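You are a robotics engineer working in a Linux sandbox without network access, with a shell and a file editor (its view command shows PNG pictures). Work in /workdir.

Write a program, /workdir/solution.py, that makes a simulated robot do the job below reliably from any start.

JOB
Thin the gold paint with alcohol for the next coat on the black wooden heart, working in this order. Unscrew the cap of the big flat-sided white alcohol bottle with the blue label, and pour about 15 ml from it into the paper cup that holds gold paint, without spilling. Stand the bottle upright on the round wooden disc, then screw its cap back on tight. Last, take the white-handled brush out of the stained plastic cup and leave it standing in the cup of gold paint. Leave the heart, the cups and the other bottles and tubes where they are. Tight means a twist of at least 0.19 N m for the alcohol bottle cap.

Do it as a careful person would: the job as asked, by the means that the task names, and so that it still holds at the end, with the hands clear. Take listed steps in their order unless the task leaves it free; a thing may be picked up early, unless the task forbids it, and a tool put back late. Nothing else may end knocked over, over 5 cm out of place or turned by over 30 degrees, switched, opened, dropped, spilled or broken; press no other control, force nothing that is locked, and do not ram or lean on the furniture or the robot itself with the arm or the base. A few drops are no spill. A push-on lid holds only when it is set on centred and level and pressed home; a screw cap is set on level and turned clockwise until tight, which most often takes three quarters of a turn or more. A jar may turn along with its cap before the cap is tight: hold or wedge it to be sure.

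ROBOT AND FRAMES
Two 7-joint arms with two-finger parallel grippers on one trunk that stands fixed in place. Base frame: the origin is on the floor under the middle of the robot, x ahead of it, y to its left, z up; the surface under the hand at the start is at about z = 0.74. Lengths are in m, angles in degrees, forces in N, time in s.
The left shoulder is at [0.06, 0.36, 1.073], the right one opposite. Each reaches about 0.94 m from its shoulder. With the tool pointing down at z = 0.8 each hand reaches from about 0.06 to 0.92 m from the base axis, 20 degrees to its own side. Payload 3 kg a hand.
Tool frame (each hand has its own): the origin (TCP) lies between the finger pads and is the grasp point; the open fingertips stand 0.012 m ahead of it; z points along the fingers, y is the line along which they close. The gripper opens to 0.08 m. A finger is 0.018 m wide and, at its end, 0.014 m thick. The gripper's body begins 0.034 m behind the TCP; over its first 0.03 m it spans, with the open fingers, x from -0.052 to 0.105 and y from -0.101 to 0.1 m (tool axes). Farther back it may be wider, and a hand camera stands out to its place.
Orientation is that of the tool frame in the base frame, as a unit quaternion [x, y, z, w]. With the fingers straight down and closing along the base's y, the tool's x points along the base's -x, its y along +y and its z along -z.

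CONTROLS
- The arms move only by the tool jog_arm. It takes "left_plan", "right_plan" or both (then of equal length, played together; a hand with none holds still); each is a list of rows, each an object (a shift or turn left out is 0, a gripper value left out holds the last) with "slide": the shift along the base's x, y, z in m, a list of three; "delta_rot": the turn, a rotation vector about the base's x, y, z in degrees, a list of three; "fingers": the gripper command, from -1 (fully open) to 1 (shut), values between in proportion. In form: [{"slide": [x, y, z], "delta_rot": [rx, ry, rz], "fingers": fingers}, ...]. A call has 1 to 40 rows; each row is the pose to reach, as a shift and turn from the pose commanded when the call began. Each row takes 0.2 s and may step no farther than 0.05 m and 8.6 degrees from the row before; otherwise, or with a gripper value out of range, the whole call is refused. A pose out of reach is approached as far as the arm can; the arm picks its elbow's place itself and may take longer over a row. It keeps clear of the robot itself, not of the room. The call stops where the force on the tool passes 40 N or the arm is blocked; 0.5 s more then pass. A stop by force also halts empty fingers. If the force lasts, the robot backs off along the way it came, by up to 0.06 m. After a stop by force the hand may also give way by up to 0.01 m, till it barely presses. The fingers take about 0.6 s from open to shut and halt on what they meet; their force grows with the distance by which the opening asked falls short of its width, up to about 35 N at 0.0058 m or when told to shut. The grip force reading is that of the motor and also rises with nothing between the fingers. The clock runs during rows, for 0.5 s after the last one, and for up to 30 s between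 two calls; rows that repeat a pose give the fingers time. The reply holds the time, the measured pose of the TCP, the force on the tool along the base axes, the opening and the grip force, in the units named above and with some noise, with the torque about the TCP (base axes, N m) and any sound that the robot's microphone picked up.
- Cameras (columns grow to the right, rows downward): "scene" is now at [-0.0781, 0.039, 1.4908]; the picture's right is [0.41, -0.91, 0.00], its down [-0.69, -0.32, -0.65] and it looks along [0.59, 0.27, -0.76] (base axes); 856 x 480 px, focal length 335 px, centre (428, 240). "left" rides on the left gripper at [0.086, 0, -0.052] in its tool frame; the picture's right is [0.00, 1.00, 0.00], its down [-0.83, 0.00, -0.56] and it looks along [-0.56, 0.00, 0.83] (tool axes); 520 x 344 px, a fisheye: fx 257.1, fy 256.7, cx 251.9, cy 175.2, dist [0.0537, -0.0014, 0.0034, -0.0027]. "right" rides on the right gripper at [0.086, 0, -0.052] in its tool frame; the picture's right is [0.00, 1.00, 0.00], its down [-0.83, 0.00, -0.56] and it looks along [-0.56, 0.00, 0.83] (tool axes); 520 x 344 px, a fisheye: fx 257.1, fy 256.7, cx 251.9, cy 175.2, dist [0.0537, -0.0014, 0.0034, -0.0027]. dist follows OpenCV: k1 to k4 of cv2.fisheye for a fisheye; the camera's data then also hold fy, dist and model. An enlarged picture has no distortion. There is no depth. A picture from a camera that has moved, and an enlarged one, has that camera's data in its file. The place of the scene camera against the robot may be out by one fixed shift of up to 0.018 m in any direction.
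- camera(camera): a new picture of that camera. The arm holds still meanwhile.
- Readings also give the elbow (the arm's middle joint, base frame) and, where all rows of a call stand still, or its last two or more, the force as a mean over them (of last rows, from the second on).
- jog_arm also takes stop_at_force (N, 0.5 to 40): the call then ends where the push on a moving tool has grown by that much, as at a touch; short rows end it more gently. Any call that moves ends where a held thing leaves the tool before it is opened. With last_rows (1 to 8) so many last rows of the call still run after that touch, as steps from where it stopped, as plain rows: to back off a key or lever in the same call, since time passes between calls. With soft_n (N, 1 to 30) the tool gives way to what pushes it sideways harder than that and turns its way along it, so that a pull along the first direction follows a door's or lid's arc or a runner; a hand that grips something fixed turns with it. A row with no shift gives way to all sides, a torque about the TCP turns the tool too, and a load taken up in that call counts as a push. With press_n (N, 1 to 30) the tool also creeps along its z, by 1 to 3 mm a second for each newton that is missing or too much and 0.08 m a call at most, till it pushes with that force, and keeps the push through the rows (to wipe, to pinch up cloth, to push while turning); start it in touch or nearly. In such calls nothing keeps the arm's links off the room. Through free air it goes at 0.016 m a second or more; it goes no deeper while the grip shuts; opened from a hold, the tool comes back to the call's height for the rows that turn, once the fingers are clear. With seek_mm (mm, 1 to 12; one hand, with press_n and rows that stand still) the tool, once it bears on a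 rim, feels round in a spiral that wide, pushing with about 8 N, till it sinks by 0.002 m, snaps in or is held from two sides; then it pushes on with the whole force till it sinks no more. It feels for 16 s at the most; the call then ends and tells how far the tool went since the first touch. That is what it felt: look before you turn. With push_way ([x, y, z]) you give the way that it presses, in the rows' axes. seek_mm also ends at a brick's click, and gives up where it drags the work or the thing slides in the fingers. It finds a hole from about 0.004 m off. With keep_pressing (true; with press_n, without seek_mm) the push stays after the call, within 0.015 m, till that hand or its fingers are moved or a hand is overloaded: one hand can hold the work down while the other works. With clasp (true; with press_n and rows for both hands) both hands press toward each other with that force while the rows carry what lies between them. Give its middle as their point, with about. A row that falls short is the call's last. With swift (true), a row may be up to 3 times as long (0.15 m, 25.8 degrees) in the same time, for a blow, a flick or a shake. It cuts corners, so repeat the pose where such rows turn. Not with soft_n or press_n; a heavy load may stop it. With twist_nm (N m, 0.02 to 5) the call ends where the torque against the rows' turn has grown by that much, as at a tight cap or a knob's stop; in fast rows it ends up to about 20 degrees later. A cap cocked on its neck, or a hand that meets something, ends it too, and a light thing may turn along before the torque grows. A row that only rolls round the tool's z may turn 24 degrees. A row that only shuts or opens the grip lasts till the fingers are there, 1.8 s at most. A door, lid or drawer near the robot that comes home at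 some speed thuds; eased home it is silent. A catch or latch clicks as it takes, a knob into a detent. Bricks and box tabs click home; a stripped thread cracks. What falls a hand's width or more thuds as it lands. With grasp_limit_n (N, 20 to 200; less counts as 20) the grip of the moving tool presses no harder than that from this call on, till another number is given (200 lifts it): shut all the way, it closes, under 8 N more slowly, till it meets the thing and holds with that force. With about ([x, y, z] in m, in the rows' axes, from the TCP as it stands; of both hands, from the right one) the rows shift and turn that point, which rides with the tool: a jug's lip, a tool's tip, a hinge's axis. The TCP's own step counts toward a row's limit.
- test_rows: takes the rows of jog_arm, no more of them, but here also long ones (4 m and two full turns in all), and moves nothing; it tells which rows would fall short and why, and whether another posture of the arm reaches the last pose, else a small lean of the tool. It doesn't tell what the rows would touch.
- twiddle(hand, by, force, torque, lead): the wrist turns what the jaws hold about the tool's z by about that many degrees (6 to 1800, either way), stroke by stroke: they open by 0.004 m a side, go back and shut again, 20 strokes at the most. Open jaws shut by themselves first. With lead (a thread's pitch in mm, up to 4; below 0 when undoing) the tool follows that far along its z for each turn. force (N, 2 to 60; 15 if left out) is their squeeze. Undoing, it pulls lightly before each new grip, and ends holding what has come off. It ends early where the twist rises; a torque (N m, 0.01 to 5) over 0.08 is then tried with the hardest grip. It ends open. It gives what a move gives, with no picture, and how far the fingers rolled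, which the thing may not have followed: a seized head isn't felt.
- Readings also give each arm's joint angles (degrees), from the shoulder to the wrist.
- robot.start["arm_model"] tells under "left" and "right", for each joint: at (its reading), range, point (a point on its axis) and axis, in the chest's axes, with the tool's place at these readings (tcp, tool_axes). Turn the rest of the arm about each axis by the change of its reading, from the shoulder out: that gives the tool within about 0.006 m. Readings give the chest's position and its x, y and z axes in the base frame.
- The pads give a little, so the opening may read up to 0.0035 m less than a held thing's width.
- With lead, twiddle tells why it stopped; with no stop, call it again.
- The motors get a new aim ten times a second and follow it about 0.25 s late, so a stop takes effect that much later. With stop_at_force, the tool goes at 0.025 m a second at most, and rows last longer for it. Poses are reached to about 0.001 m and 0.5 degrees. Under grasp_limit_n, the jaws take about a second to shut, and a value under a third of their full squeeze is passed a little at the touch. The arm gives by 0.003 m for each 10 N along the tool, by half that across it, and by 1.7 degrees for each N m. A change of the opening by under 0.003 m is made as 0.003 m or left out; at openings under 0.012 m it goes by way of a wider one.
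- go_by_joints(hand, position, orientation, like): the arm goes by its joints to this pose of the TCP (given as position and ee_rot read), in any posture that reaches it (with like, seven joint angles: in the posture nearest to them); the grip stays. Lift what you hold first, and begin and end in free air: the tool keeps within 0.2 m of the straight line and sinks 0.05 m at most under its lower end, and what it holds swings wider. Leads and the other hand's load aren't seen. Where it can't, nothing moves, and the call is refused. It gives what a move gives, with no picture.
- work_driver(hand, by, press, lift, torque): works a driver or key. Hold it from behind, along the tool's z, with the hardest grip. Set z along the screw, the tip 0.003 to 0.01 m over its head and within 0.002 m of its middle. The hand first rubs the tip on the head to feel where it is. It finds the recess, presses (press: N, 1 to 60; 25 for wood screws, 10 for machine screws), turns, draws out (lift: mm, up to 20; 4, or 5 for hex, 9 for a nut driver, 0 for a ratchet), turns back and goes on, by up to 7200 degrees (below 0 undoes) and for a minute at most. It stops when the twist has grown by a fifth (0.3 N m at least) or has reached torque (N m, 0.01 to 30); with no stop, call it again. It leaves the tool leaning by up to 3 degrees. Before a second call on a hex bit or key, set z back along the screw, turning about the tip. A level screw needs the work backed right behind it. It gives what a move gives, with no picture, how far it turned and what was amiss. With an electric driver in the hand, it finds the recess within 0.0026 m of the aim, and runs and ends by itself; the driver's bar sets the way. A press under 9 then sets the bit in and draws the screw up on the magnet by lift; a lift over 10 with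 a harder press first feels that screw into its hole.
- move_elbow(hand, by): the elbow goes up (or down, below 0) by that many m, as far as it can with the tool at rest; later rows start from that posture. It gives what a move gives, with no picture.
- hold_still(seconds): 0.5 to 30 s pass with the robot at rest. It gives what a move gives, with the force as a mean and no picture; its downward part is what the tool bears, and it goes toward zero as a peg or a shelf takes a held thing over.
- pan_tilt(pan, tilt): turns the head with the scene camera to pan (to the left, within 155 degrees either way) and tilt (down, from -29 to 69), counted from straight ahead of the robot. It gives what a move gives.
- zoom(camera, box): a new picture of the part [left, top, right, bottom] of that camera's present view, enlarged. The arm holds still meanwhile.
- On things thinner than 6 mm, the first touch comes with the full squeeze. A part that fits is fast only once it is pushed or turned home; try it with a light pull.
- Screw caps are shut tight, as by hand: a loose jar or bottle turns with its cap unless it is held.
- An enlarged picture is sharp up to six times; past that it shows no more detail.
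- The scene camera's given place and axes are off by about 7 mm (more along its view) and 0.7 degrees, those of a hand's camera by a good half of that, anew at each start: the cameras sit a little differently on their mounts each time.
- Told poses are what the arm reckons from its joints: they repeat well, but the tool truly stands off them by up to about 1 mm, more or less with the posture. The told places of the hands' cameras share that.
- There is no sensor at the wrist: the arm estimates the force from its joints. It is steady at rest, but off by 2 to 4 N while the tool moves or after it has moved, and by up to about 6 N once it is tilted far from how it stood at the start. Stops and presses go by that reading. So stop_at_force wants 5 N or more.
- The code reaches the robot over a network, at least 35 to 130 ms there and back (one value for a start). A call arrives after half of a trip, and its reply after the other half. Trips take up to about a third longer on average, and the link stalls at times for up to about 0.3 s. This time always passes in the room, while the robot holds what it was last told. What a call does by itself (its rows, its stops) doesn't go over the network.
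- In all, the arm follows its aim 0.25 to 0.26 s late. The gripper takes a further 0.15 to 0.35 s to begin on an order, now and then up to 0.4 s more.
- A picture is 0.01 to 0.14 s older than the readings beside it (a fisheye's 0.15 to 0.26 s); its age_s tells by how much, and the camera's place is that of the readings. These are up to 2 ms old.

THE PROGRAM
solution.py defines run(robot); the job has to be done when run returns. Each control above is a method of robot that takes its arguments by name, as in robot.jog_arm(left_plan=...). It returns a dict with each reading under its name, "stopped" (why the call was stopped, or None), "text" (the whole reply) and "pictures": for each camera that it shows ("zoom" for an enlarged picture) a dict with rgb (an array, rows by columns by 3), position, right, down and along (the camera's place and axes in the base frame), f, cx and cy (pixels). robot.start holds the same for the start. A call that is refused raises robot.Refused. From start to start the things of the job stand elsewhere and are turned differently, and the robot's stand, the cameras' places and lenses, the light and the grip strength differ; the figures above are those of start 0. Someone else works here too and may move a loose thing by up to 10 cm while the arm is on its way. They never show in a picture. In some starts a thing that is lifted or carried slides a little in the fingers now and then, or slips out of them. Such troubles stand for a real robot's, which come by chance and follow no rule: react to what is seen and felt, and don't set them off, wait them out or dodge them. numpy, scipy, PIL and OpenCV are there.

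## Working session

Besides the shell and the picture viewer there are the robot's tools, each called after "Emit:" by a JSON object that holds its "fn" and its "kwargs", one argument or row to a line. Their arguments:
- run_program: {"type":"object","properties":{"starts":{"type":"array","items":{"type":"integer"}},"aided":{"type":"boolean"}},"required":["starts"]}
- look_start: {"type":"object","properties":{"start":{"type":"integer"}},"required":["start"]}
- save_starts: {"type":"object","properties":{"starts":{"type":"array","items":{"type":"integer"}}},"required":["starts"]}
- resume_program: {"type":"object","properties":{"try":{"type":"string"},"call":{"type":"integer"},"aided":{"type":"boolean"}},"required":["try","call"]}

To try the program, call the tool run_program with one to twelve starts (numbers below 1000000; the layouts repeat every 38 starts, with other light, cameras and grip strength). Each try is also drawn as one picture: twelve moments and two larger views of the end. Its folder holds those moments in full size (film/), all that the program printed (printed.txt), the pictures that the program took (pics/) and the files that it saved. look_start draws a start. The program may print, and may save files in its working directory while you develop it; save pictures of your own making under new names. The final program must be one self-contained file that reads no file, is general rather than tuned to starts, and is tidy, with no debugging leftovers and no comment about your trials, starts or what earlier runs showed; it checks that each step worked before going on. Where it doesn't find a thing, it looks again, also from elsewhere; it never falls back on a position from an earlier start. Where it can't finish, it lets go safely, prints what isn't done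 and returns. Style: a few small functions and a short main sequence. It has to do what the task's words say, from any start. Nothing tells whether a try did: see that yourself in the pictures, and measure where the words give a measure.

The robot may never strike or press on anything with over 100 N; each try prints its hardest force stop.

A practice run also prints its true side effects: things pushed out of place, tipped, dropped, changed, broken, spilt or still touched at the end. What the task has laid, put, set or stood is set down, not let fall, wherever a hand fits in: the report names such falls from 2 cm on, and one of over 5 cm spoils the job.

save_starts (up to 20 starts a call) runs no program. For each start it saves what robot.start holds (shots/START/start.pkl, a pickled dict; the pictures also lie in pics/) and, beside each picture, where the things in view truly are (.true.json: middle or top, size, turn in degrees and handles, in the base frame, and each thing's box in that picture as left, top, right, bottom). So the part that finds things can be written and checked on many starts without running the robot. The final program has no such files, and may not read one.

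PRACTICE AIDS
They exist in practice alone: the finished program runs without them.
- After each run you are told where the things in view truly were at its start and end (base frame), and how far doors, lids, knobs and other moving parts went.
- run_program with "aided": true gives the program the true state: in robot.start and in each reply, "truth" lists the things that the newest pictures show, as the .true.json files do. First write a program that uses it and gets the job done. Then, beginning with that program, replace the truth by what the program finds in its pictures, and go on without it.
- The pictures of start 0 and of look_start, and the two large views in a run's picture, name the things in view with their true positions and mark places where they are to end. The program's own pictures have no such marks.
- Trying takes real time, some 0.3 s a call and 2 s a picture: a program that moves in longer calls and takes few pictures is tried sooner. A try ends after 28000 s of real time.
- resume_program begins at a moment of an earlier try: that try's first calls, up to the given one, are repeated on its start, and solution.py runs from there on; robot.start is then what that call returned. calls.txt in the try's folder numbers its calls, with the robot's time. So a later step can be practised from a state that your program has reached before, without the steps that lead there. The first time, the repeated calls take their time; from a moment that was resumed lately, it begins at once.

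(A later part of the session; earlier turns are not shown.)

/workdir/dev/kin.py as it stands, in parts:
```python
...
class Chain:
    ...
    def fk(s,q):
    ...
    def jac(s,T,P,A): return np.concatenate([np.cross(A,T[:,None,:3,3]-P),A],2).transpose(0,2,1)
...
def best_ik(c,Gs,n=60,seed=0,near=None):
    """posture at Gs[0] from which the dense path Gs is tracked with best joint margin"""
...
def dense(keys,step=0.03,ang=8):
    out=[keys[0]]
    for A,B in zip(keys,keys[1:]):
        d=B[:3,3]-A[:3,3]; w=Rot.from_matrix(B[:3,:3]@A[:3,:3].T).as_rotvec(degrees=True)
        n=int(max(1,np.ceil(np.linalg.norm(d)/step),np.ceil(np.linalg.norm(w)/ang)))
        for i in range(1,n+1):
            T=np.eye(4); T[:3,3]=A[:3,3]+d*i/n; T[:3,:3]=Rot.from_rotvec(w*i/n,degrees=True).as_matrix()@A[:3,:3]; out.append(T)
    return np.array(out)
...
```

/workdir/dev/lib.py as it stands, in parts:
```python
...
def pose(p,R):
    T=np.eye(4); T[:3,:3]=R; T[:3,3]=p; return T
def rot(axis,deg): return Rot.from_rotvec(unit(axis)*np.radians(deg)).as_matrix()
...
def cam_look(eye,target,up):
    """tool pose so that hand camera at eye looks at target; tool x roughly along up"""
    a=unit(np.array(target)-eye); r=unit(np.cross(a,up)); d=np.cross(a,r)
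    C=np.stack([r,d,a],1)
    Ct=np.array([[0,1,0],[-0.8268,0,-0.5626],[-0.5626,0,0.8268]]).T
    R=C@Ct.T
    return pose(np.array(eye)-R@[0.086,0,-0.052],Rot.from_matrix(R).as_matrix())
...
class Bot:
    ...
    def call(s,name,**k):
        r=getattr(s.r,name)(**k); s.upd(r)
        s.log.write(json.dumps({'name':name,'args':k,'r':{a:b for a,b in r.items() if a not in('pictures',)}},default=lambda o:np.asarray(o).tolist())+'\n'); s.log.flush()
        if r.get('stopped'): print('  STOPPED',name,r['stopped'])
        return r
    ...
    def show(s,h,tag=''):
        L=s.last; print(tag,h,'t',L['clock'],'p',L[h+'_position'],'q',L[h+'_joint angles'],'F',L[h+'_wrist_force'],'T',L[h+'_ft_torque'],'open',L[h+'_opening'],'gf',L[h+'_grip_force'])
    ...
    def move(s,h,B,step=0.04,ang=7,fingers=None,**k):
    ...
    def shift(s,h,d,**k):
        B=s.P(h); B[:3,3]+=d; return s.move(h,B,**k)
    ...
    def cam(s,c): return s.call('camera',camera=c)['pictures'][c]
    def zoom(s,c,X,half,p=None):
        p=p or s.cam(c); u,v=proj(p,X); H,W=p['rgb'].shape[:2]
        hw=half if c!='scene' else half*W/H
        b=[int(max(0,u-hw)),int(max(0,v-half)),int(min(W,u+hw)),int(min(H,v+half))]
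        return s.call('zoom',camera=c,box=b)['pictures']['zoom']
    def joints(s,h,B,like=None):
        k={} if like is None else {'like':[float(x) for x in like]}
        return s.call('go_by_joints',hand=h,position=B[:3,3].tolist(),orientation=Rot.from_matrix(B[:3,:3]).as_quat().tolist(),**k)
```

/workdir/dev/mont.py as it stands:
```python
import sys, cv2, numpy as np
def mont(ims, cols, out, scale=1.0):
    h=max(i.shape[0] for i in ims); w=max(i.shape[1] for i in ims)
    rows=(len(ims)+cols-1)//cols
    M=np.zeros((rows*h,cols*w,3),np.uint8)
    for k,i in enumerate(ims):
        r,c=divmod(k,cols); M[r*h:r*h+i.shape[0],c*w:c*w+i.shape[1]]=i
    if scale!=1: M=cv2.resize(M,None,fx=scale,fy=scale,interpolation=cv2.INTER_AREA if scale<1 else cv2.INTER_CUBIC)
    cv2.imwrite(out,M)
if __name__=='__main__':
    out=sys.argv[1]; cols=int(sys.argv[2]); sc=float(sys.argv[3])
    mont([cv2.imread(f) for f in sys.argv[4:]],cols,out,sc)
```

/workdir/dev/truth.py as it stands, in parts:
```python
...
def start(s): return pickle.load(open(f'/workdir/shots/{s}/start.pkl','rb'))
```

```bash
cd /workdir; ls runs; head -40 runs/007_start13/printed.txt | cut -c1-300
```

```text
003_start5
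004_start13
005_start13
006_start13
007_start13
['stopped', 'text', 'clock', 'left_position', 'left_ee_rot', 'left_wrist_force', 'left_ft_torque', 'left_opening', 'left_grip_force', 'left_joint angles', 'left_elbow', 'right_position', 'right_ee_rot', 'right_wrist_force', 'right_ft_torque', 'right_opening', 'right_grip_force', 'right_joint angles'
best_ik 36.3 [-10.   9.  -3. 136.  66.  80.  39.] [-10.   9.  -3. 136.  66.  80.  39.]
  STOPPED jog_arm stopped in row 3 (right hand): the held thing left the tool; the commanded pose is now the measured one
  move err right 0.0119 0.2 rce: 28.2
right_joint angles: [-51.3, 10.8, 83.1, 153.3, 132.4, 42.3, -168.4]
right_elbow: [0.1668, -0.3621, 1.3821]
right joints allow a turn about the tool's z of: [360.0, -100.0]
chest position: [-0.0, -0.0003, 1.0728]
chest axes: [[1.0, 0.0, -0.0001], [0.0, 1.0, 0.0002], [0.0001, -0.0002, 1.0]]

  move err right 0.0101 0.9 
right_joint angles: [-5.7, 37.2, 60.4, 112.8, 128.0, -16.0, -164.9]
right_elbow: [0.2901, -0.311, 1.3001]
right joints allow a turn about the tool's z of: [320.0, -240.0]
chest position: [-0.0006, -0.0002, 1.0729]
chest axes: [[1.0, 0.0001, 0.0006], [-0.0001, 1.0, 0.0004], [-0.0006, -0.0004, 1.0]]

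  STOPPED jog_arm stopped in row 2 (right hand): the force on the tool passed its limit at 47 N (the readings are from after the stop); the commanded pose is now the measured one
  move err right 0.0429 14.6 ht_grip_force: 28.8
right_joint angles: [-5.3, 37.9, 60.8, 112.0, 126.9, -18.0, -164.3]
right_elbow: [0.2909, -0.3091, 1.2979]
right joints allow a turn about the tool's z of: [320.0, -70.0]
chest position: [-0.0002, 0.0, 1.073]
chest axes: [[1.0, 0.0, 0.0], [0.0, 1.0, -0.0001], [0.0, 0.0001, 1.0]]

 right t 93.9 p [0.4735, 0.0641, 0.9132] q [-5.3, 37.9, 60.8, 112.0, 126.9, -18.0, -164.3] F [0.0, -1.8, 2.8] T [0.26, -0.22, -0.11] open 0.0 gf 28.8
  STOPPED jog_arm stopped in row 7 (right hand): the force on the tool passed its limit at 43 N (the readings are from after the stop); the commanded pose is now the measured one
  move err right 0.0522 13.8 .0
right_joint angles: [-4.5, 40.9, 62.2, 109.0, 125.9, -24.5, -164.5]
right_elbow: [0.3012, -0.3061, 1.2868]
right joints allow a turn about the tool's z of: [310.0, -60.0]
chest position: [-0.0001, 0.0004, 1.073]
chest axes: [[1.0, 0.0001, -0.0001], [-0.0001, 1.0, -0.0005], [0.0001, 0.0005, 1.0]]

48 95.9 {'name': 'gold paint cup', 'centre': [0.503, 0.146, 0.768], 'size': [0.054, 0.054, 0.056], 'yaw': 96.0, 'tilt': 0, 'foot_top_z': [0.74, 0.796]} {'name': 'alcohol bottle', 'centre': [0.478, 0.086, 0.823], 'size': [0.076, 0.051, 0.166], 'yaw': 73.0, 'tilt': 0, 'foot_top_z': [0.74, 0.906]} , ti
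stops so far: 2, the hardest at 47 N
stopped in row 7 (right hand): the force on the tool passed its limit at 43 N (the readings are from after the stop); the commanded pose is now the measured one
  STOPPED jog_arm stopped in row 7 (right hand): the force on the tool passed its limit at 44 N (the readings are from after the stop); the commanded pose is now the measured one
  move err right 0.0536 13.0 rip_force: 28.8
right_joint angles: [-3.1, 43.8, 63.0, 105.7, 125.3, -30.9, -165.0]
```

View /workdir/runs/007_start13/film.png

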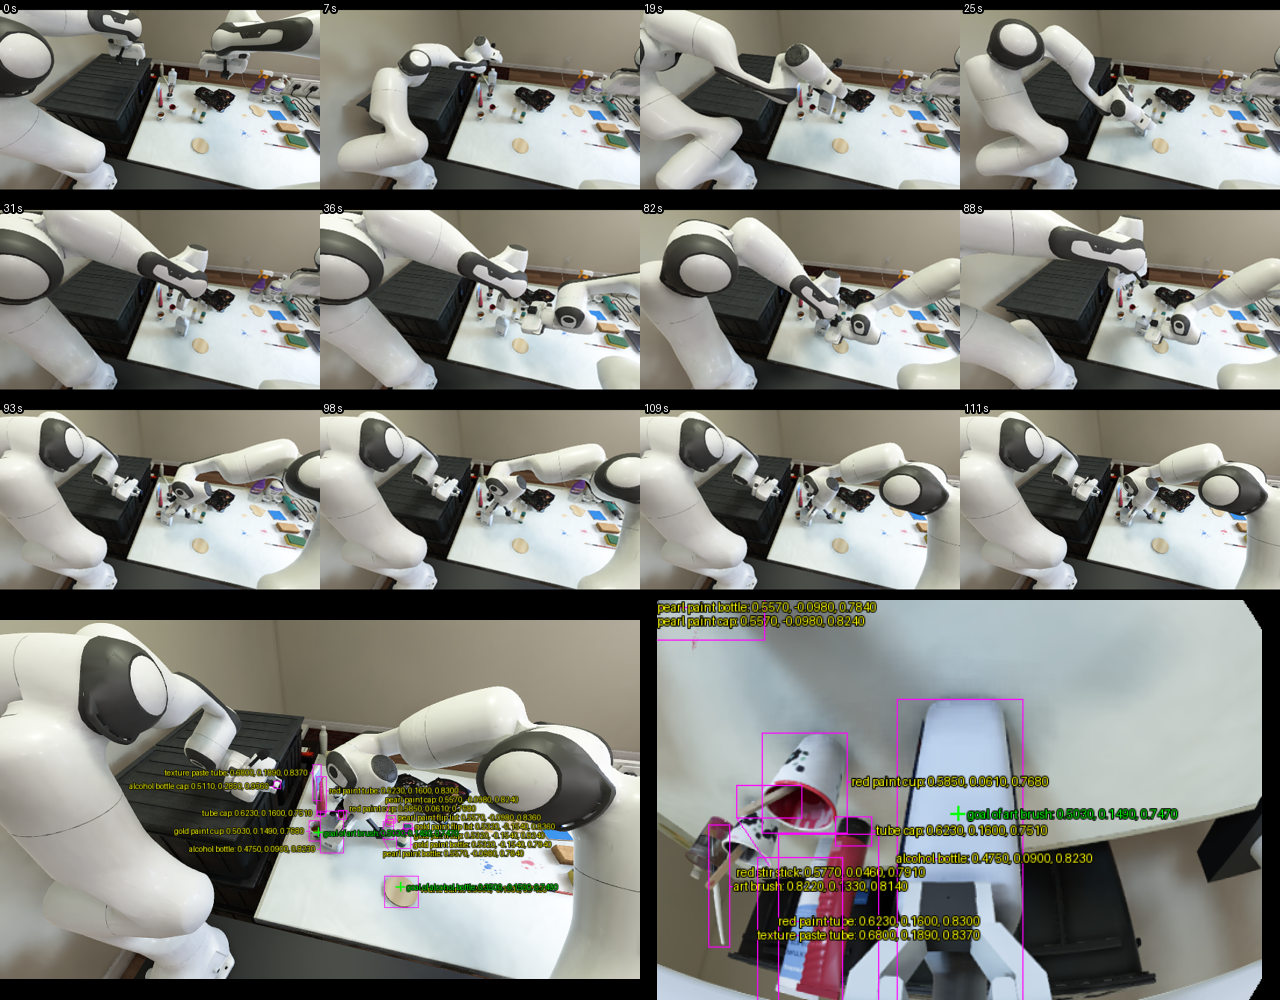

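```bash
cd /workdir; cat > solution.py <<'E'
import sys; sys.path.insert(0,'/workdir/dev')
from lib import *; from kin import *; import truth
def run(robot):
    b=Bot(robot); st=truth.start(13); C={h:Chain(st,h) for h in('left','right')}
    b.call('hold_still',seconds=0.5)
    b.shift('left',[0,0,0.02],step=0.005); b.shift('left',[0,0,0.10]); b.zoom('left',[0.42,-0.02,0.9],45)
    cup=np.array([0.499,0.133,0.796])
    V=cam_look(cup+[0.02,0.17,0.26],cup,[0,-1,0])
    q=best_ik(C['left'],dense([V,V]),near=b.q('left')); b.shift('left',[0,0.1,0.08]); b.joints('left',V,q)
    for i in range(10):
        r=b.shift('right',[0,0,0.01],step=0.005); b.cam('right'); b.show('right'); print(b.T['alcohol bottle'], r['text'].split('head pan')[1])
E
```

```text
(no output)
```

Emit:
{"fn": "resume_program", "kwargs": {
  "try": "runs/006_start13",
  "call": 37,
  "aided": true
}}

```text
start 13: the program ran to its end; ended at 102 s after 27 calls; force stops 0; side effects: alcohol bottle is still touched; alcohol bottle/cap is still touched; picture: runs/008_start13/film.png
truly, at the start (base frame, m): alcohol bottle middle [0.93, 0.114, 0.823], turned 92.0 degrees; gold paint cup middle [0.499, 0.133, 0.768], turned 99.0 degrees; round blank middle [0.35, -0.15, 0.743], turned -14.0 degrees; art brush middle [0.822, 0.133, 0.814], turned 179.0 degrees; gold paint flip lid middle [0.532, -0.154, 0.836], turned to -0.0 degrees (shut 0.0, open 150.0); pearl paint flip lid middle [0.557, -0.098, 0.836], turned to -0.0 degrees (shut 0.0, open 150.0); gold paint cap middle [0.532, -0.154, 0.824], turned -1.0 degrees; pearl paint cap middle [0.557, -0.098, 0.824], turned -5.0 degrees; gold paint bottle middle [0.532, -0.154, 0.784], turned -1.0 degrees; pearl paint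 bottle middle [0.557, -0.098, 0.784], turned -5.0 degrees; texture paste tube middle [0.68, 0.189, 0.837], turned 169.0 degrees; red paint tube middle [0.623, 0.16, 0.83], turned 173.0 degrees; red stir stick middle [0.577, 0.046, 0.791], turned -20.0 degrees; portion cup middle [0.694, -0.17, 0.766], turned 161.0 degrees; tote lid middle [0.525, 0.645, 0.886], turned -90.0 degrees; portion cup middle [0.691, -0.299, 0.766], turned 157.0 degrees
truly, at the end (base frame, m): alcohol bottle middle [0.419, -0.022, 0.916], turned 70.0 degrees; gold paint cup middle [0.499, 0.133, 0.768], turned 99.0 degrees; round blank middle [0.35, -0.15, 0.743], turned -14.0 degrees; art brush middle [0.822, 0.133, 0.814], turned 179.0 degrees; alcohol bottle cap middle [0.511, 0.285, 0.956], turned -79.0 degrees; pearl paint flip lid middle [0.557, -0.098, 0.836], turned to -0.0 degrees (shut 0.0, open 150.0); pearl paint cap middle [0.557, -0.098, 0.824], turned -5.0 degrees; gold paint flip lid middle [0.532, -0.154, 0.836], turned to -0.0 degrees (shut 0.0, open 150.0); gold paint cap middle [0.532, -0.154, 0.824], turned -1.0 degrees; pearl paint bottle middle [0.557, -0.098, 0.784], turned -5.0 degrees; red paint tube middle [0.623, 0.16, 0.83], turned 173.0 degrees; gold paint bottle middle [0.532, -0.154, 0.784], turned -1.0 degrees; texture paste tube middle [0.68, 0.189, 0.837], turned 169.0 degrees; red stir stick middle [0.577, 0.046, 0.791], turned -20.0 degrees; red paint cup middle [0.585, 0.061, 0.768], turned -6.0 degrees; tube cap middle [0.623, 0.16, 0.751], turned 173.0 degrees
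truly, parts that move: gold paint flip lid turns from 0 (shut) to 150 (open) degrees: -0 at the start, -0 to -0 on the way, -0 at the end; pearl paint flip lid turns from 0 (shut) to 150 (open) degrees: -0 at the start, -0 to -0 on the way, -0 at the end
 39.1, -186.6] F [-0.6, -0.5, -1.8] T [0.19, -0.14, -0.23] open 0.0505 gf 42.3
{'name': 'alcohol bottle', 'centre': [0.419, -0.022, 0.846], 'size': [0.076, 0.051, 0.166], 'yaw': 70.0, 'tilt': 0, 'foot_top_z': [0.763, 0.929]} , tilt: [12.4, 44.5]
 right t 94.7 p [0.4118, -0.0431, 0.8702] q [-35.7, 25.7, 63.8, 149.7, 134.6, 39.0, -184.2] F [0.0, -1.7, -3.3] T [0.36, -0.24, -0.06] open 0.0505 gf 42.0
{'name': 'alcohol bottle', 'centre': [0.42, -0.022, 0.856], 'size': [0.076, 0.051, 0.166], 'yaw': 70.0, 'tilt': 0, 'foot_top_z': [0.773, 0.939]} , tilt: [12.4, 44.5]
 right t 96.0 p [0.4109, -0.0438, 0.8798] q [-37.7, 23.1, 66.5, 150.6, 134.4, 39.2, -181.6] F [1.0, -2.2, -3.2] T [0.4, -0.23, -0.06] open 0.0505 gf 42.4
{'name': 'alcohol bottle', 'centre': [0.419, -0.022, 0.866], 'size': [0.076, 0.051, 0.166], 'yaw': 70.0, 'tilt': 0, 'foot_top_z': [0.783, 0.949]} , tilt: [12.4, 44.5]
 right t 97.2 p [0.4112, -0.0437, 0.8903] q [-40.1, 20.3, 69.7, 151.2, 134.0, 39.5, -178.6] F [-1.0, -0.9, -2.7] T [0.22, -0.21, -0.2] open 0.0505 gf 41.8
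{'name': 'alcohol bottle', 'centre': [0.419, -0.022, 0.876], 'size': [0.076, 0.051, 0.166], 'yaw': 70.0, 'tilt': 0, 'foot_top_z': [0.793, 0.959]} , tilt: [12.4, 44.5]
 right t 98.5 p [0.4114, -0.0436, 0.9001] q [-43.6, 18.1, 73.9, 151.8, 133.6, 39.4, -176.0] F [-0.7, -2.7, -1.7] T [0.14, -0.1, -0.09] open 0.0505 gf 42.0
{'name': 'alcohol bottle', 'centre': [0.419, -0.022, 0.886], 'size': [0.076, 0.051, 0.166], 'yaw': 70.0, 'tilt': 0, 'foot_top_z': [0.803, 0.969]} , tilt: [12.4, 44.5]
 right t 99.7 p [0.4113, -0.0439, 0.9106] q [-47.8, 14.9, 79.0, 152.6, 133.1, 40.2, -172.4] F [0.2, -1.0, -1.3] T [0.14, -0.17, -0.16] open 0.0505 gf 42.4
{'name': 'alcohol bottle', 'centre': [0.419, -0.022, 0.896], 'size': [0.076, 0.051, 0.166], 'yaw': 70.0, 'tilt': 0, 'foot_top_z': [0.813, 0.979]} , tilt: [12.4, 44.5]
 right t 101.0 p [0.4112, -0.0436, 0.9202] q [-54.2, 13.2, 85.9, 153.0, 132.6, 39.9, -170.0] F [-0.8, -0.5, -1.5] T [0.18, -0.23, -0.25] open 0.0505 gf 41.9
{'name': 'alcohol bottle', 'centre': [0.419, -0.022, 0.906], 'size': [0.076, 0.051, 0.166], 'yaw': 70.0, 'tilt': 0, 'foot_top_z': [0.823, 0.989]} , tilt: [12.4, 44.5]
 right t 102.2 p [0.4113, -0.0437, 0.9309] q [-61.6, 14.3, 93.7, 153.0, 132.1, 37.8, -169.4] F [-0.7, -0.5, -1.8] T [0.17, -0.18, -0.23] open 0.0505 gf 41.5
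{'name': 'alcohol bottle', 'centre': [0.419, -0.022, 0.916], 'size': [0.076, 0.051, 0.166], 'yaw': 70.0, 'tilt': 0, 'foot_top_z': [0.833, 1.0]} , tilt: [12.4, 44.5]
```

```bash
cd /workdir; cut -c1-260 $(ls -d runs/* | tail -1)/printed.txt
```

```text
best_ik 36.3 [-10.   9.  -3. 136.  66.  80.  39.] [-10.   9.  -3. 136.  66.  80.  39.]
 right t 91.0 p [0.4112, -0.0437, 0.84] q [-30.5, 32.0, 56.5, 147.7, 134.8, 39.8, -190.3] F [-0.6, -0.2, -0.6] T [0.06, -0.09, -0.21] open 0.0505 gf 42.2
{'name': 'alcohol bottle', 'centre': [0.42, -0.022, 0.826], 'size': [0.076, 0.051, 0.166], 'yaw': 70.0, 'tilt': 0, 'foot_top_z': [0.742, 0.909]} , tilt: [12.4, 44.5]
 right t 92.2 p [0.4113, -0.0433, 0.85] q [-31.8, 29.8, 58.4, 148.5, 134.7, 39.7, -188.2] F [-1.7, -0.7, -1.4] T [0.09, -0.19, -0.33] open 0.0505 gf 42.2
{'name': 'alcohol bottle', 'centre': [0.42, -0.021, 0.836], 'size': [0.076, 0.051, 0.166], 'yaw': 70.0, 'tilt': 0, 'foot_top_z': [0.753, 0.919]} , tilt: [12.4, 44.5]
 right t 93.5 p [0.4113, -0.0433, 0.8606] q [-34.1, 28.1, 61.4, 149.1, 134.7, 39.1, -186.6] F [-0.6, -0.5, -1.8] T [0.19, -0.14, -0.23] open 0.0505 gf 42.3
{'name': 'alcohol bottle', 'centre': [0.419, -0.022, 0.846], 'size': [0.076, 0.051, 0.166], 'yaw': 70.0, 'tilt': 0, 'foot_top_z': [0.763, 0.929]} , tilt: [12.4, 44.5]
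 right t 94.7 p [0.4118, -0.0431, 0.8702] q [-35.7, 25.7, 63.8, 149.7, 134.6, 39.0, -184.2] F [0.0, -1.7, -3.3] T [0.36, -0.24, -0.06] open 0.0505 gf 42.0
{'name': 'alcohol bottle', 'centre': [0.42, -0.022, 0.856], 'size': [0.076, 0.051, 0.166], 'yaw': 70.0, 'tilt': 0, 'foot_top_z': [0.773, 0.939]} , tilt: [12.4, 44.5]
 right t 96.0 p [0.4109, -0.0438, 0.8798] q [-37.7, 23.1, 66.5, 150.6, 134.4, 39.2, -181.6] F [1.0, -2.2, -3.2] T [0.4, -0.23, -0.06] open 0.0505 gf 42.4
{'name': 'alcohol bottle', 'centre': [0.419, -0.022, 0.866], 'size': [0.076, 0.051, 0.166], 'yaw': 70.0, 'tilt': 0, 'foot_top_z': [0.783, 0.949]} , tilt: [12.4, 44.5]
 right t 97.2 p [0.4112, -0.0437, 0.8903] q [-40.1, 20.3, 69.7, 151.2, 134.0, 39.5, -178.6] F [-1.0, -0.9, -2.7] T [0.22, -0.21, -0.2] open 0.0505 gf 41.8
{'name': 'alcohol bottle', 'centre': [0.419, -0.022, 0.876], 'size': [0.076, 0.051, 0.166], 'yaw': 70.0, 'tilt': 0, 'foot_top_z': [0.793, 0.959]} , tilt: [12.4, 44.5]
 right t 98.5 p [0.4114, -0.0436, 0.9001] q [-43.6, 18.1, 73.9, 151.8, 133.6, 39.4, -176.0] F [-0.7, -2.7, -1.7] T [0.14, -0.1, -0.09] open 0.0505 gf 42.0
{'name': 'alcohol bottle', 'centre': [0.419, -0.022, 0.886], 'size': [0.076, 0.051, 0.166], 'yaw': 70.0, 'tilt': 0, 'foot_top_z': [0.803, 0.969]} , tilt: [12.4, 44.5]
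 right t 99.7 p [0.4113, -0.0439, 0.9106] q [-47.8, 14.9, 79.0, 152.6, 133.1, 40.2, -172.4] F [0.2, -1.0, -1.3] T [0.14, -0.17, -0.16] open 0.0505 gf 42.4
{'name': 'alcohol bottle', 'centre': [0.419, -0.022, 0.896], 'size': [0.076, 0.051, 0.166], 'yaw': 70.0, 'tilt': 0, 'foot_top_z': [0.813, 0.979]} , tilt: [12.4, 44.5]
 right t 101.0 p [0.4112, -0.0436, 0.9202] q [-54.2, 13.2, 85.9, 153.0, 132.6, 39.9, -170.0] F [-0.8, -0.5, -1.5] T [0.18, -0.23, -0.25] open 0.0505 gf 41.9
{'name': 'alcohol bottle', 'centre': [0.419, -0.022, 0.906], 'size': [0.076, 0.051, 0.166], 'yaw': 70.0, 'tilt': 0, 'foot_top_z': [0.823, 0.989]} , tilt: [12.4, 44.5]
 right t 102.2 p [0.4113, -0.0437, 0.9309] q [-61.6, 14.3, 93.7, 153.0, 132.1, 37.8, -169.4] F [-0.7, -0.5, -1.8] T [0.17, -0.18, -0.23] open 0.0505 gf 41.5
{'name': 'alcohol bottle', 'centre': [0.419, -0.022, 0.916], 'size': [0.076, 0.051, 0.166], 'yaw': 70.0, 'tilt': 0, 'foot_top_z': [0.833, 1.0]} , tilt: [12.4, 44.5]
```

```bash
cd /workdir; cat >> dev/kin.py <<'E'
def connect(c,qa,qb,upright=True,n=25,tries=60):
    rng=np.random.default_rng(0)
    Ta,Tb=c.fk([qa,qb])[0]; upv=Ta[2,:3]
    s=np.linspace(0,1,n)[None,:,None]
    bend=rng.normal(0,35,(tries,1,7))*np.linspace(0,1.5,tries)[:,None,None]
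    q=(qa+(qb-qa)*s+bend*np.sin(np.pi*s)).reshape(-1,7)
    z=np.tile(np.linspace(Ta[2,3],Tb[2,3],n),tries)
    for k in range(15):
        T,P,A=c.fk(q); J=c.jac(T,P,A)[:,2:5]
        e=np.concatenate([(z-T[:,2,3])[:,None],np.cross(T[:,:3,:3]@upv,[0,0,1])[:,:2]],1)
        dq=np.degrees((J.transpose(0,2,1)@np.linalg.solve(J@J.transpose(0,2,1)+1e-3*np.eye(3),e[...,None]))[...,0])
        q=np.clip(q+dq/np.maximum(1,np.abs(dq).max(1,keepdims=True)/15),c.lo+2,c.hi-2)
    q=q.reshape(tries,n,7); err=np.abs(e).max(1).reshape(tries,n).max(1); st=np.abs(np.diff(q,axis=1)).max(2)
    cost=st.sum(1)+1e3*(err>0.02)+1e3*(st.max(1)>25)
    i=cost.argmin(); print('connect',cost[i],err[i],st[i].max()); return q[i]
def run_path(b,h,c,path):
    last=path[0]
    for i,q in enumerate(path[1:],1):
        if i==len(path)-1 or np.abs(path[i+1]-last).max()>22:
            b.joints(h,c.fk(q)[0][0],q); last=q
E
cat > solution.py <<'E'
import sys; sys.path.insert(0,'/workdir/dev')
from lib import *; from kin import *; import truth
def run(robot):
    b=Bot(robot); st=truth.start(13); C={h:Chain(st,h) for h in('left','right')}
    b.call('hold_still',seconds=0.5)
    cup=np.array([0.499,0.133,0.796])
    X=np.linalg.inv(b.P('right'))@pose([0.419,-0.022,0.833],rot([0,0,1],70))
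    az=50
    def P(th,z=None):
        if z is None: z=max(0.85,0.76+0.166*np.cos(np.radians(th))+0.027*np.sin(np.radians(th)))
        R=rot([0,0,1],az)@rot([0,1,0],th); lip=np.array([cup[0],cup[1],z])-0.005*(rot([0,0,1],az)@[1,0,0])
        return pose(lip-R@[0.011,0,0.166],R)@np.linalg.inv(X)
    keys=[P(0,1.05),P(20),P(45),P(70),P(90)]
    q=best_ik(C['right'],dense(keys),near=b.q('right'))
    V=cam_look(cup+[-0.12,0.2,0.27],cup,[0,-1,0])
    ql=best_ik(C['left'],dense([V,V]),near=b.q('left')); b.joints('left',V,ql)
    run_path(b,'right',C['right'],connect(C['right'],b.q('right'),q)); b.show('right')
    b.move('right',P(20),step=0.02,ang=4);b.move('right',P(45),ang=3); b.show('right')
    p=b.cam('left'); b.zoom('left',cup+[0,0,0.02],50,p)
    for th in range(48,100,3):
        r=b.move('right',P(th),ang=1); b.zoom('left',cup+[0,0,0.02],50,p); print(th,b.last['clock'],b.T['gold paint cup'],b.T['alcohol bottle'],r['text'].split('head pan')[1])
        if th==72: break
E
tail -1 runs/008_start13/calls.txt
```

```text
64 102.3 s camera
```

Emit:
{"fn": "resume_program", "kwargs": {
  "try": "runs/008_start13",
  "call": 64,
  "aided": true
}}

```text
start 13: the program ran to its end; ended at 125 s after 27 calls; force stops 0; side effects: gold cup tipped; alcohol bottle tipped; spilled 5 ml or g; gold cup was pushed out of place; alcohol bottle is still touched; alcohol bottle/cap is still touched; picture: runs/009_start13/film.png
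truly, at the start (base frame, m): alcohol bottle middle [0.93, 0.114, 0.823], turned 92.0 degrees; gold paint cup middle [0.499, 0.133, 0.768], turned 99.0 degrees; round blank middle [0.35, -0.15, 0.743], turned -14.0 degrees; art brush middle [0.822, 0.133, 0.814], turned 179.0 degrees; gold paint flip lid middle [0.532, -0.154, 0.836], turned to -0.0 degrees (shut 0.0, open 150.0); pearl paint flip lid middle [0.557, -0.098, 0.836], turned to -0.0 degrees (shut 0.0, open 150.0); gold paint cap middle [0.532, -0.154, 0.824], turned -1.0 degrees; pearl paint cap middle [0.557, -0.098, 0.824], turned -5.0 degrees; gold paint bottle middle [0.532, -0.154, 0.784], turned -1.0 degrees; pearl paint bottle middle [0.557, -0.098, 0.784], turned -5.0 degrees; texture paste tube middle [0.68, 0.189, 0.837], turned 169.0 degrees; red paint tube middle [0.623, 0.16, 0.83], turned 173.0 degrees; red stir stick middle [0.577, 0.046, 0.791], turned -20.0 degrees; portion cup middle [0.694, -0.17, 0.766], turned 161.0 degrees; tote lid middle [0.525, 0.645, 0.886], turned -90.0 degrees; portion cup middle [0.691, -0.299, 0.766], turned 157.0 degrees
truly, at the end (base frame, m): alcohol bottle middle [0.428, 0.046, 0.836], turned 45.0 degrees; gold paint cup middle [0.495, 0.123, 0.762], turned 135.0 degrees; round blank middle [0.35, -0.15, 0.743], turned -14.0 degrees; art brush middle [0.822, 0.133, 0.814], turned 179.0 degrees; alcohol bottle cap middle [0.42, 0.313, 0.974], turned -135.0 degrees; red stir stick middle [0.577, 0.046, 0.791], turned -20.0 degrees; red paint cup middle [0.585, 0.061, 0.768], turned -6.0 degrees; red paint tube middle [0.623, 0.16, 0.83], turned 173.0 degrees; pearl paint flip lid middle [0.557, -0.098, 0.836], turned to -0.0 degrees (shut 0.0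, open 150.0); pearl paint cap middle [0.557, -0.098, 0.824], turned -5.0 degrees; pearl paint bottle middle [0.557, -0.098, 0.784], turned -5.0 degrees; tube cap middle [0.623, 0.16, 0.751], turned 173.0 degrees; gold paint bottle middle [0.532, -0.154, 0.784], turned -1.0 degrees; texture paste tube middle [0.68, 0.189, 0.837], turned 169.0 degrees; tube cap middle [0.68, 0.189, 0.754], turned 169.0 degrees; silver paint cup middle [0.714, 0.105, 0.768], turned -14.0 degrees
truly, parts that move: gold paint flip lid turns from 0 (shut) to 150 (open) degrees: -0 at the start, -0 to -0 on the way, -0 at the end; pearl paint flip lid turns from 0 (shut) to 150 (open) degrees: -0 at the start, -0 to -0 on the way, -0 at the end
0.054, 0.054, 0.056], 'yaw': 135.0, 'tilt': 83, 'foot_top_z': [0.721, 0.803]} {'name': 'alcohol bottle', 'centre': [0.435, 0.055, 0.834], 'size': [0.076, 0.051, 0.166], 'yaw': 48.0, 'tilt': 53, 'foot_top_z': [0.753, 0.915]} , tilt: [12.4, 44.5]
54 117.6 {'name': 'gold paint cup', 'centre': [0.495, 0.123, 0.762], 'size': [0.054, 0.054, 0.056], 'yaw': 135.0, 'tilt': 83, 'foot_top_z': [0.721, 0.803]} {'name': 'alcohol bottle', 'centre': [0.434, 0.054, 0.834], 'size': [0.076, 0.051, 0.166], 'yaw': 47.0, 'tilt': 56, 'foot_top_z': [0.756, 0.912]} , tilt: [12.4, 44.5]
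57 118.8 {'name': 'gold paint cup', 'centre': [0.495, 0.123, 0.762], 'size': [0.054, 0.054, 0.056], 'yaw': 135.0, 'tilt': 83, 'foot_top_z': [0.721, 0.803]} {'name': 'alcohol bottle', 'centre': [0.433, 0.052, 0.833], 'size': [0.076, 0.051, 0.166], 'yaw': 47.0, 'tilt': 59, 'foot_top_z': [0.757, 0.908]} , tilt: [12.4, 44.5]
60 120.1 {'name': 'gold paint cup', 'centre': [0.495, 0.123, 0.762], 'size': [0.054, 0.054, 0.056], 'yaw': 135.0, 'tilt': 83, 'foot_top_z': [0.721, 0.803]} {'name': 'alcohol bottle', 'centre': [0.431, 0.049, 0.831], 'size': [0.076, 0.051, 0.166], 'yaw': 47.0, 'tilt': 62, 'foot_top_z': [0.758, 0.904]} , tilt: [12.4, 44.5]
63 121.4 {'name': 'gold paint cup', 'centre': [0.495, 0.123, 0.762], 'size': [0.054, 0.054, 0.056], 'yaw': 135.0, 'tilt': 83, 'foot_top_z': [0.721, 0.803]} {'name': 'alcohol bottle', 'centre': [0.43, 0.049, 0.83], 'size': [0.076, 0.051, 0.166], 'yaw': 46.0, 'tilt': 65, 'foot_top_z': [0.76, 0.9]} , tilt: [12.4, 44.5]
66 122.6 {'name': 'gold paint cup', 'centre': [0.495, 0.123, 0.762], 'size': [0.054, 0.054, 0.056], 'yaw': 135.0, 'tilt': 83, 'foot_top_z': [0.721, 0.803]} {'name': 'alcohol bottle', 'centre': [0.429, 0.048, 0.827], 'size': [0.076, 0.051, 0.166], 'yaw': 46.0, 'tilt': 68, 'foot_top_z': [0.76, 0.894]} , tilt: [12.4, 44.5]
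69 124.1 {'name': 'gold paint cup', 'centre': [0.495, 0.123, 0.762], 'size': [0.054, 0.054, 0.056], 'yaw': 135.0, 'tilt': 83, 'foot_top_z': [0.721, 0.803]} {'name': 'alcohol bottle', 'centre': [0.428, 0.047, 0.832], 'size': [0.076, 0.051, 0.166], 'yaw': 45.0, 'tilt': 71, 'foot_top_z': [0.768, 0.895]} , tilt: [12.4, 44.5]
72 125.3 {'name': 'gold paint cup', 'centre': [0.495, 0.123, 0.762], 'size': [0.054, 0.054, 0.056], 'yaw': 135.0, 'tilt': 83, 'foot_top_z': [0.721, 0.803]} {'name': 'alcohol bottle', 'centre': [0.428, 0.046, 0.836], 'size': [0.076, 0.051, 0.166], 'yaw': 45.0, 'tilt': 74, 'foot_top_z': [0.776, 0.896]} , tilt: [12.4, 44.5]
```

```bash
cd /workdir; d=$(ls -d runs/* | tail -1); ls $d/pics | grep png | tr '\n' ' '; python3 dev/mont.py dev/m0.png 4 0.8 $(ls $d/pics/*_{left,zoom}.png | sort | tail -12)
```

```text
078_right.png 088_left.png 089_zoom.png 091_zoom.png 093_zoom.png 096_zoom.png 098_zoom.png 100_zoom.png 102_zoom.png 104_zoom.png 107_zoom.png 109_zoom.png 
```

View /workdir/dev/m0.png

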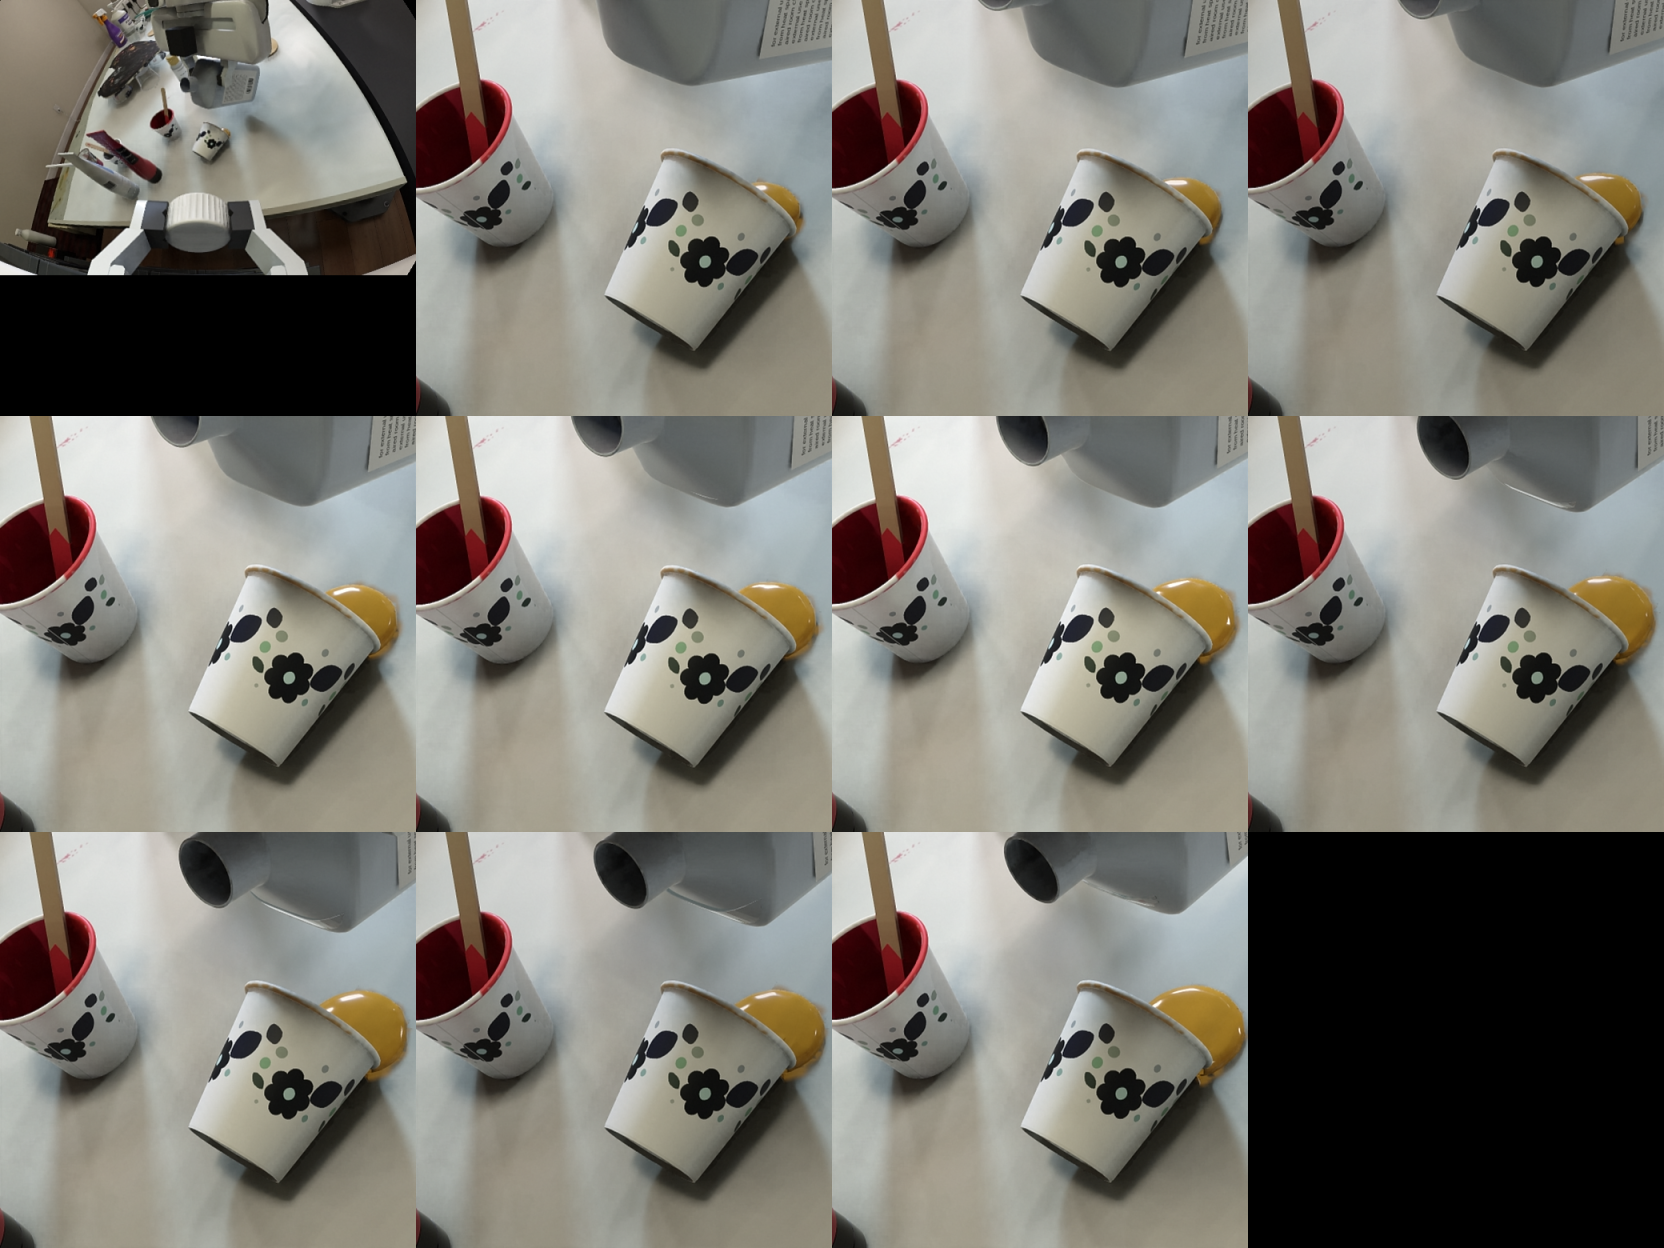

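```bash
cd /workdir; python3 - <<'E'
s=open('solution.py').read()
s=s.replace("z=max(0.85,0.76+0.166*np.cos(np.radians(th))+0.027*np.sin(np.radians(th)))","z=max(0.85,np.interp(th,[30,55],[0.82,0.765])+0.166*np.cos(np.radians(th))+0.027*np.sin(np.radians(th)))")
s=s.replace("range(48,100,3)","list(range(50,72,5))+list(range(72,100,2))").replace("th==72","th==92").replace("cup+[0,0,0.02],50","cup+[0,0,0.02],45")
s=s.replace("b.T['gold paint cup'],b.T['alcohol bottle'],r['text'].split('head pan')[1]","b.T['alcohol bottle'],r['text'].split('head pan')[1],b.last['right_wrist_force'],b.last['right_ft_torque']")
open('solution.py','w').write(s)
E
```

```text
(no output)
```

Emit:
{"fn": "resume_program", "kwargs": {
  "try": "runs/008_start13",
  "call": 64,
  "aided": true
}}

```text
start 13: the program ran to its end; ended at 136 s after 41 calls; force stops 0; side effects: alcohol bottle tipped; alcohol bottle is still touched; alcohol bottle/cap is still touched; picture: runs/010_start13/film.png
truly, at the start (base frame, m): alcohol bottle middle [0.93, 0.114, 0.823], turned 92.0 degrees; gold paint cup middle [0.499, 0.133, 0.768], turned 99.0 degrees; round blank middle [0.35, -0.15, 0.743], turned -14.0 degrees; art brush middle [0.822, 0.133, 0.814], turned 179.0 degrees; gold paint flip lid middle [0.532, -0.154, 0.836], turned to -0.0 degrees (shut 0.0, open 150.0); pearl paint flip lid middle [0.557, -0.098, 0.836], turned to -0.0 degrees (shut 0.0, open 150.0); gold paint cap middle [0.532, -0.154, 0.824], turned -1.0 degrees; pearl paint cap middle [0.557, -0.098, 0.824], turned -5.0 degrees; gold paint bottle middle [0.532, -0.154, 0.784], turned -1.0 degrees; pearl paint bottle middle [0.557, -0.098, 0.784], turned -5.0 degrees; texture paste tube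 middle [0.68, 0.189, 0.837], turned 169.0 degrees; red paint tube middle [0.623, 0.16, 0.83], turned 173.0 degrees; red stir stick middle [0.577, 0.046, 0.791], turned -20.0 degrees; portion cup middle [0.694, -0.17, 0.766], turned 161.0 degrees; tote lid middle [0.525, 0.645, 0.886], turned -90.0 degrees; portion cup middle [0.691, -0.299, 0.766], turned 157.0 degrees
truly, at the end (base frame, m): alcohol bottle middle [0.429, 0.049, 0.873], turned -88.0 degrees; gold paint cup middle [0.499, 0.133, 0.768], turned 99.0 degrees; round blank middle [0.35, -0.15, 0.743], turned -14.0 degrees; art brush middle [0.822, 0.133, 0.814], turned 179.0 degrees; alcohol bottle cap middle [0.42, 0.313, 0.974], turned -135.0 degrees; red stir stick middle [0.577, 0.046, 0.791], turned -20.0 degrees; red paint cup middle [0.585, 0.061, 0.768], turned -6.0 degrees; red paint tube middle [0.623, 0.16, 0.83], turned 173.0 degrees; pearl paint flip lid middle [0.557, -0.098, 0.836], turned to -0.0 degrees (shut 0.0, open 150.0); pearl paint cap middle [0.557, -0.098, 0.824], turned -5.0 degrees; pearl paint bottle middle [0.557, -0.098, 0.784], turned -5.0 degrees; tube cap middle [0.623, 0.16, 0.751], turned 173.0 degrees; gold paint flip lid middle [0.532, -0.154, 0.836], turned to -0.0 degrees (shut 0.0, open 150.0); gold paint cap middle [0.532, -0.154, 0.824], turned -1.0 degrees; texture paste tube middle [0.68, 0.189, 0.837], turned 169.0 degrees; gold paint bottle middle [0.532, -0.154, 0.784], turned -1.0 degrees
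truly, parts that move: gold paint flip lid turns from 0 (shut) to 150 (open) degrees: -0 at the start, -0 to -0 on the way, -0 at the end; pearl paint flip lid turns from 0 (shut) to 150 (open) degrees: -0 at the start, -0 to -0 on the way, -0 at the end
6, 0.051, 0.166], 'yaw': 44.0, 'tilt': 70, 'foot_top_z': [0.767, 0.897]} , tilt: [12.4, 44.5] [-0.3, 2.0, -1.0] [-0.13, -0.1, 0.02]
72 123.5 {'name': 'alcohol bottle', 'centre': [0.428, 0.047, 0.836], 'size': [0.076, 0.051, 0.166], 'yaw': 45.0, 'tilt': 72, 'foot_top_z': [0.774, 0.899]} , tilt: [12.4, 44.5] [0.3, 2.6, -2.1] [-0.21, -0.08, 0.05]
74 124.5 {'name': 'alcohol bottle', 'centre': [0.427, 0.046, 0.839], 'size': [0.076, 0.051, 0.166], 'yaw': 44.0, 'tilt': 74, 'foot_top_z': [0.778, 0.899]} , tilt: [12.4, 44.5] [0.7, 3.3, -2.3] [-0.31, -0.03, 0.01]
76 125.8 {'name': 'alcohol bottle', 'centre': [0.428, 0.046, 0.843], 'size': [0.076, 0.051, 0.166], 'yaw': 42.0, 'tilt': 76, 'foot_top_z': [0.785, 0.901]} , tilt: [12.4, 44.5] [-0.1, 1.9, -2.9] [-0.17, -0.16, -0.08]
78 127.0 {'name': 'alcohol bottle', 'centre': [0.427, 0.046, 0.847], 'size': [0.076, 0.051, 0.166], 'yaw': 42.0, 'tilt': 78, 'foot_top_z': [0.792, 0.902]} , tilt: [12.4, 44.5] [-0.8, 1.9, -3.3] [-0.17, -0.19, -0.02]
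80 128.1 {'name': 'alcohol bottle', 'centre': [0.428, 0.046, 0.851], 'size': [0.076, 0.051, 0.166], 'yaw': 41.0, 'tilt': 80, 'foot_top_z': [0.798, 0.903]} , tilt: [12.4, 44.5] [-0.8, 1.2, -4.6] [-0.16, -0.13, -0.03]
82 129.1 {'name': 'alcohol bottle', 'centre': [0.427, 0.047, 0.854], 'size': [0.076, 0.051, 0.166], 'yaw': 37.0, 'tilt': 82, 'foot_top_z': [0.804, 0.904]} , tilt: [12.4, 44.5] [-0.1, 2.3, -4.4] [-0.35, -0.14, -0.03]
84 130.6 {'name': 'alcohol bottle', 'centre': [0.427, 0.046, 0.858], 'size': [0.076, 0.051, 0.166], 'yaw': 31.0, 'tilt': 85, 'foot_top_z': [0.811, 0.905]} , tilt: [12.4, 44.5] [-0.9, 1.5, -3.2] [-0.19, -0.17, 0.11]
86 131.6 {'name': 'alcohol bottle', 'centre': [0.428, 0.047, 0.862], 'size': [0.076, 0.051, 0.166], 'yaw': 26.0, 'tilt': 86, 'foot_top_z': [0.817, 0.907]} , tilt: [12.4, 44.5] [-0.8, 0.7, -2.2] [-0.16, -0.13, -0.02]
88 132.9 {'name': 'alcohol bottle', 'centre': [0.427, 0.047, 0.866], 'size': [0.076, 0.051, 0.166], 'yaw': 8.0, 'tilt': 88, 'foot_top_z': [0.824, 0.907]} , tilt: [12.4, 44.5] [-2.1, 1.7, -3.0] [-0.29, -0.28, 0.09]
90 134.1 {'name': 'alcohol bottle', 'centre': [0.429, 0.047, 0.869], 'size': [0.076, 0.051, 0.166], 'yaw': -40.0, 'tilt': 90, 'foot_top_z': [0.83, 0.908]} , tilt: [12.4, 44.5] [-1.1, 1.8, -2.1] [-0.33, -0.16, -0.02]
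92 135.4 {'name': 'alcohol bottle', 'centre': [0.429, 0.049, 0.873], 'size': [0.076, 0.051, 0.166], 'yaw': -88.0, 'tilt': 92, 'foot_top_z': [0.83, 0.915]} , tilt: [12.4, 44.5] [-1.3, 2.0, -1.2] [-0.26, -0.25, 0.03]
```

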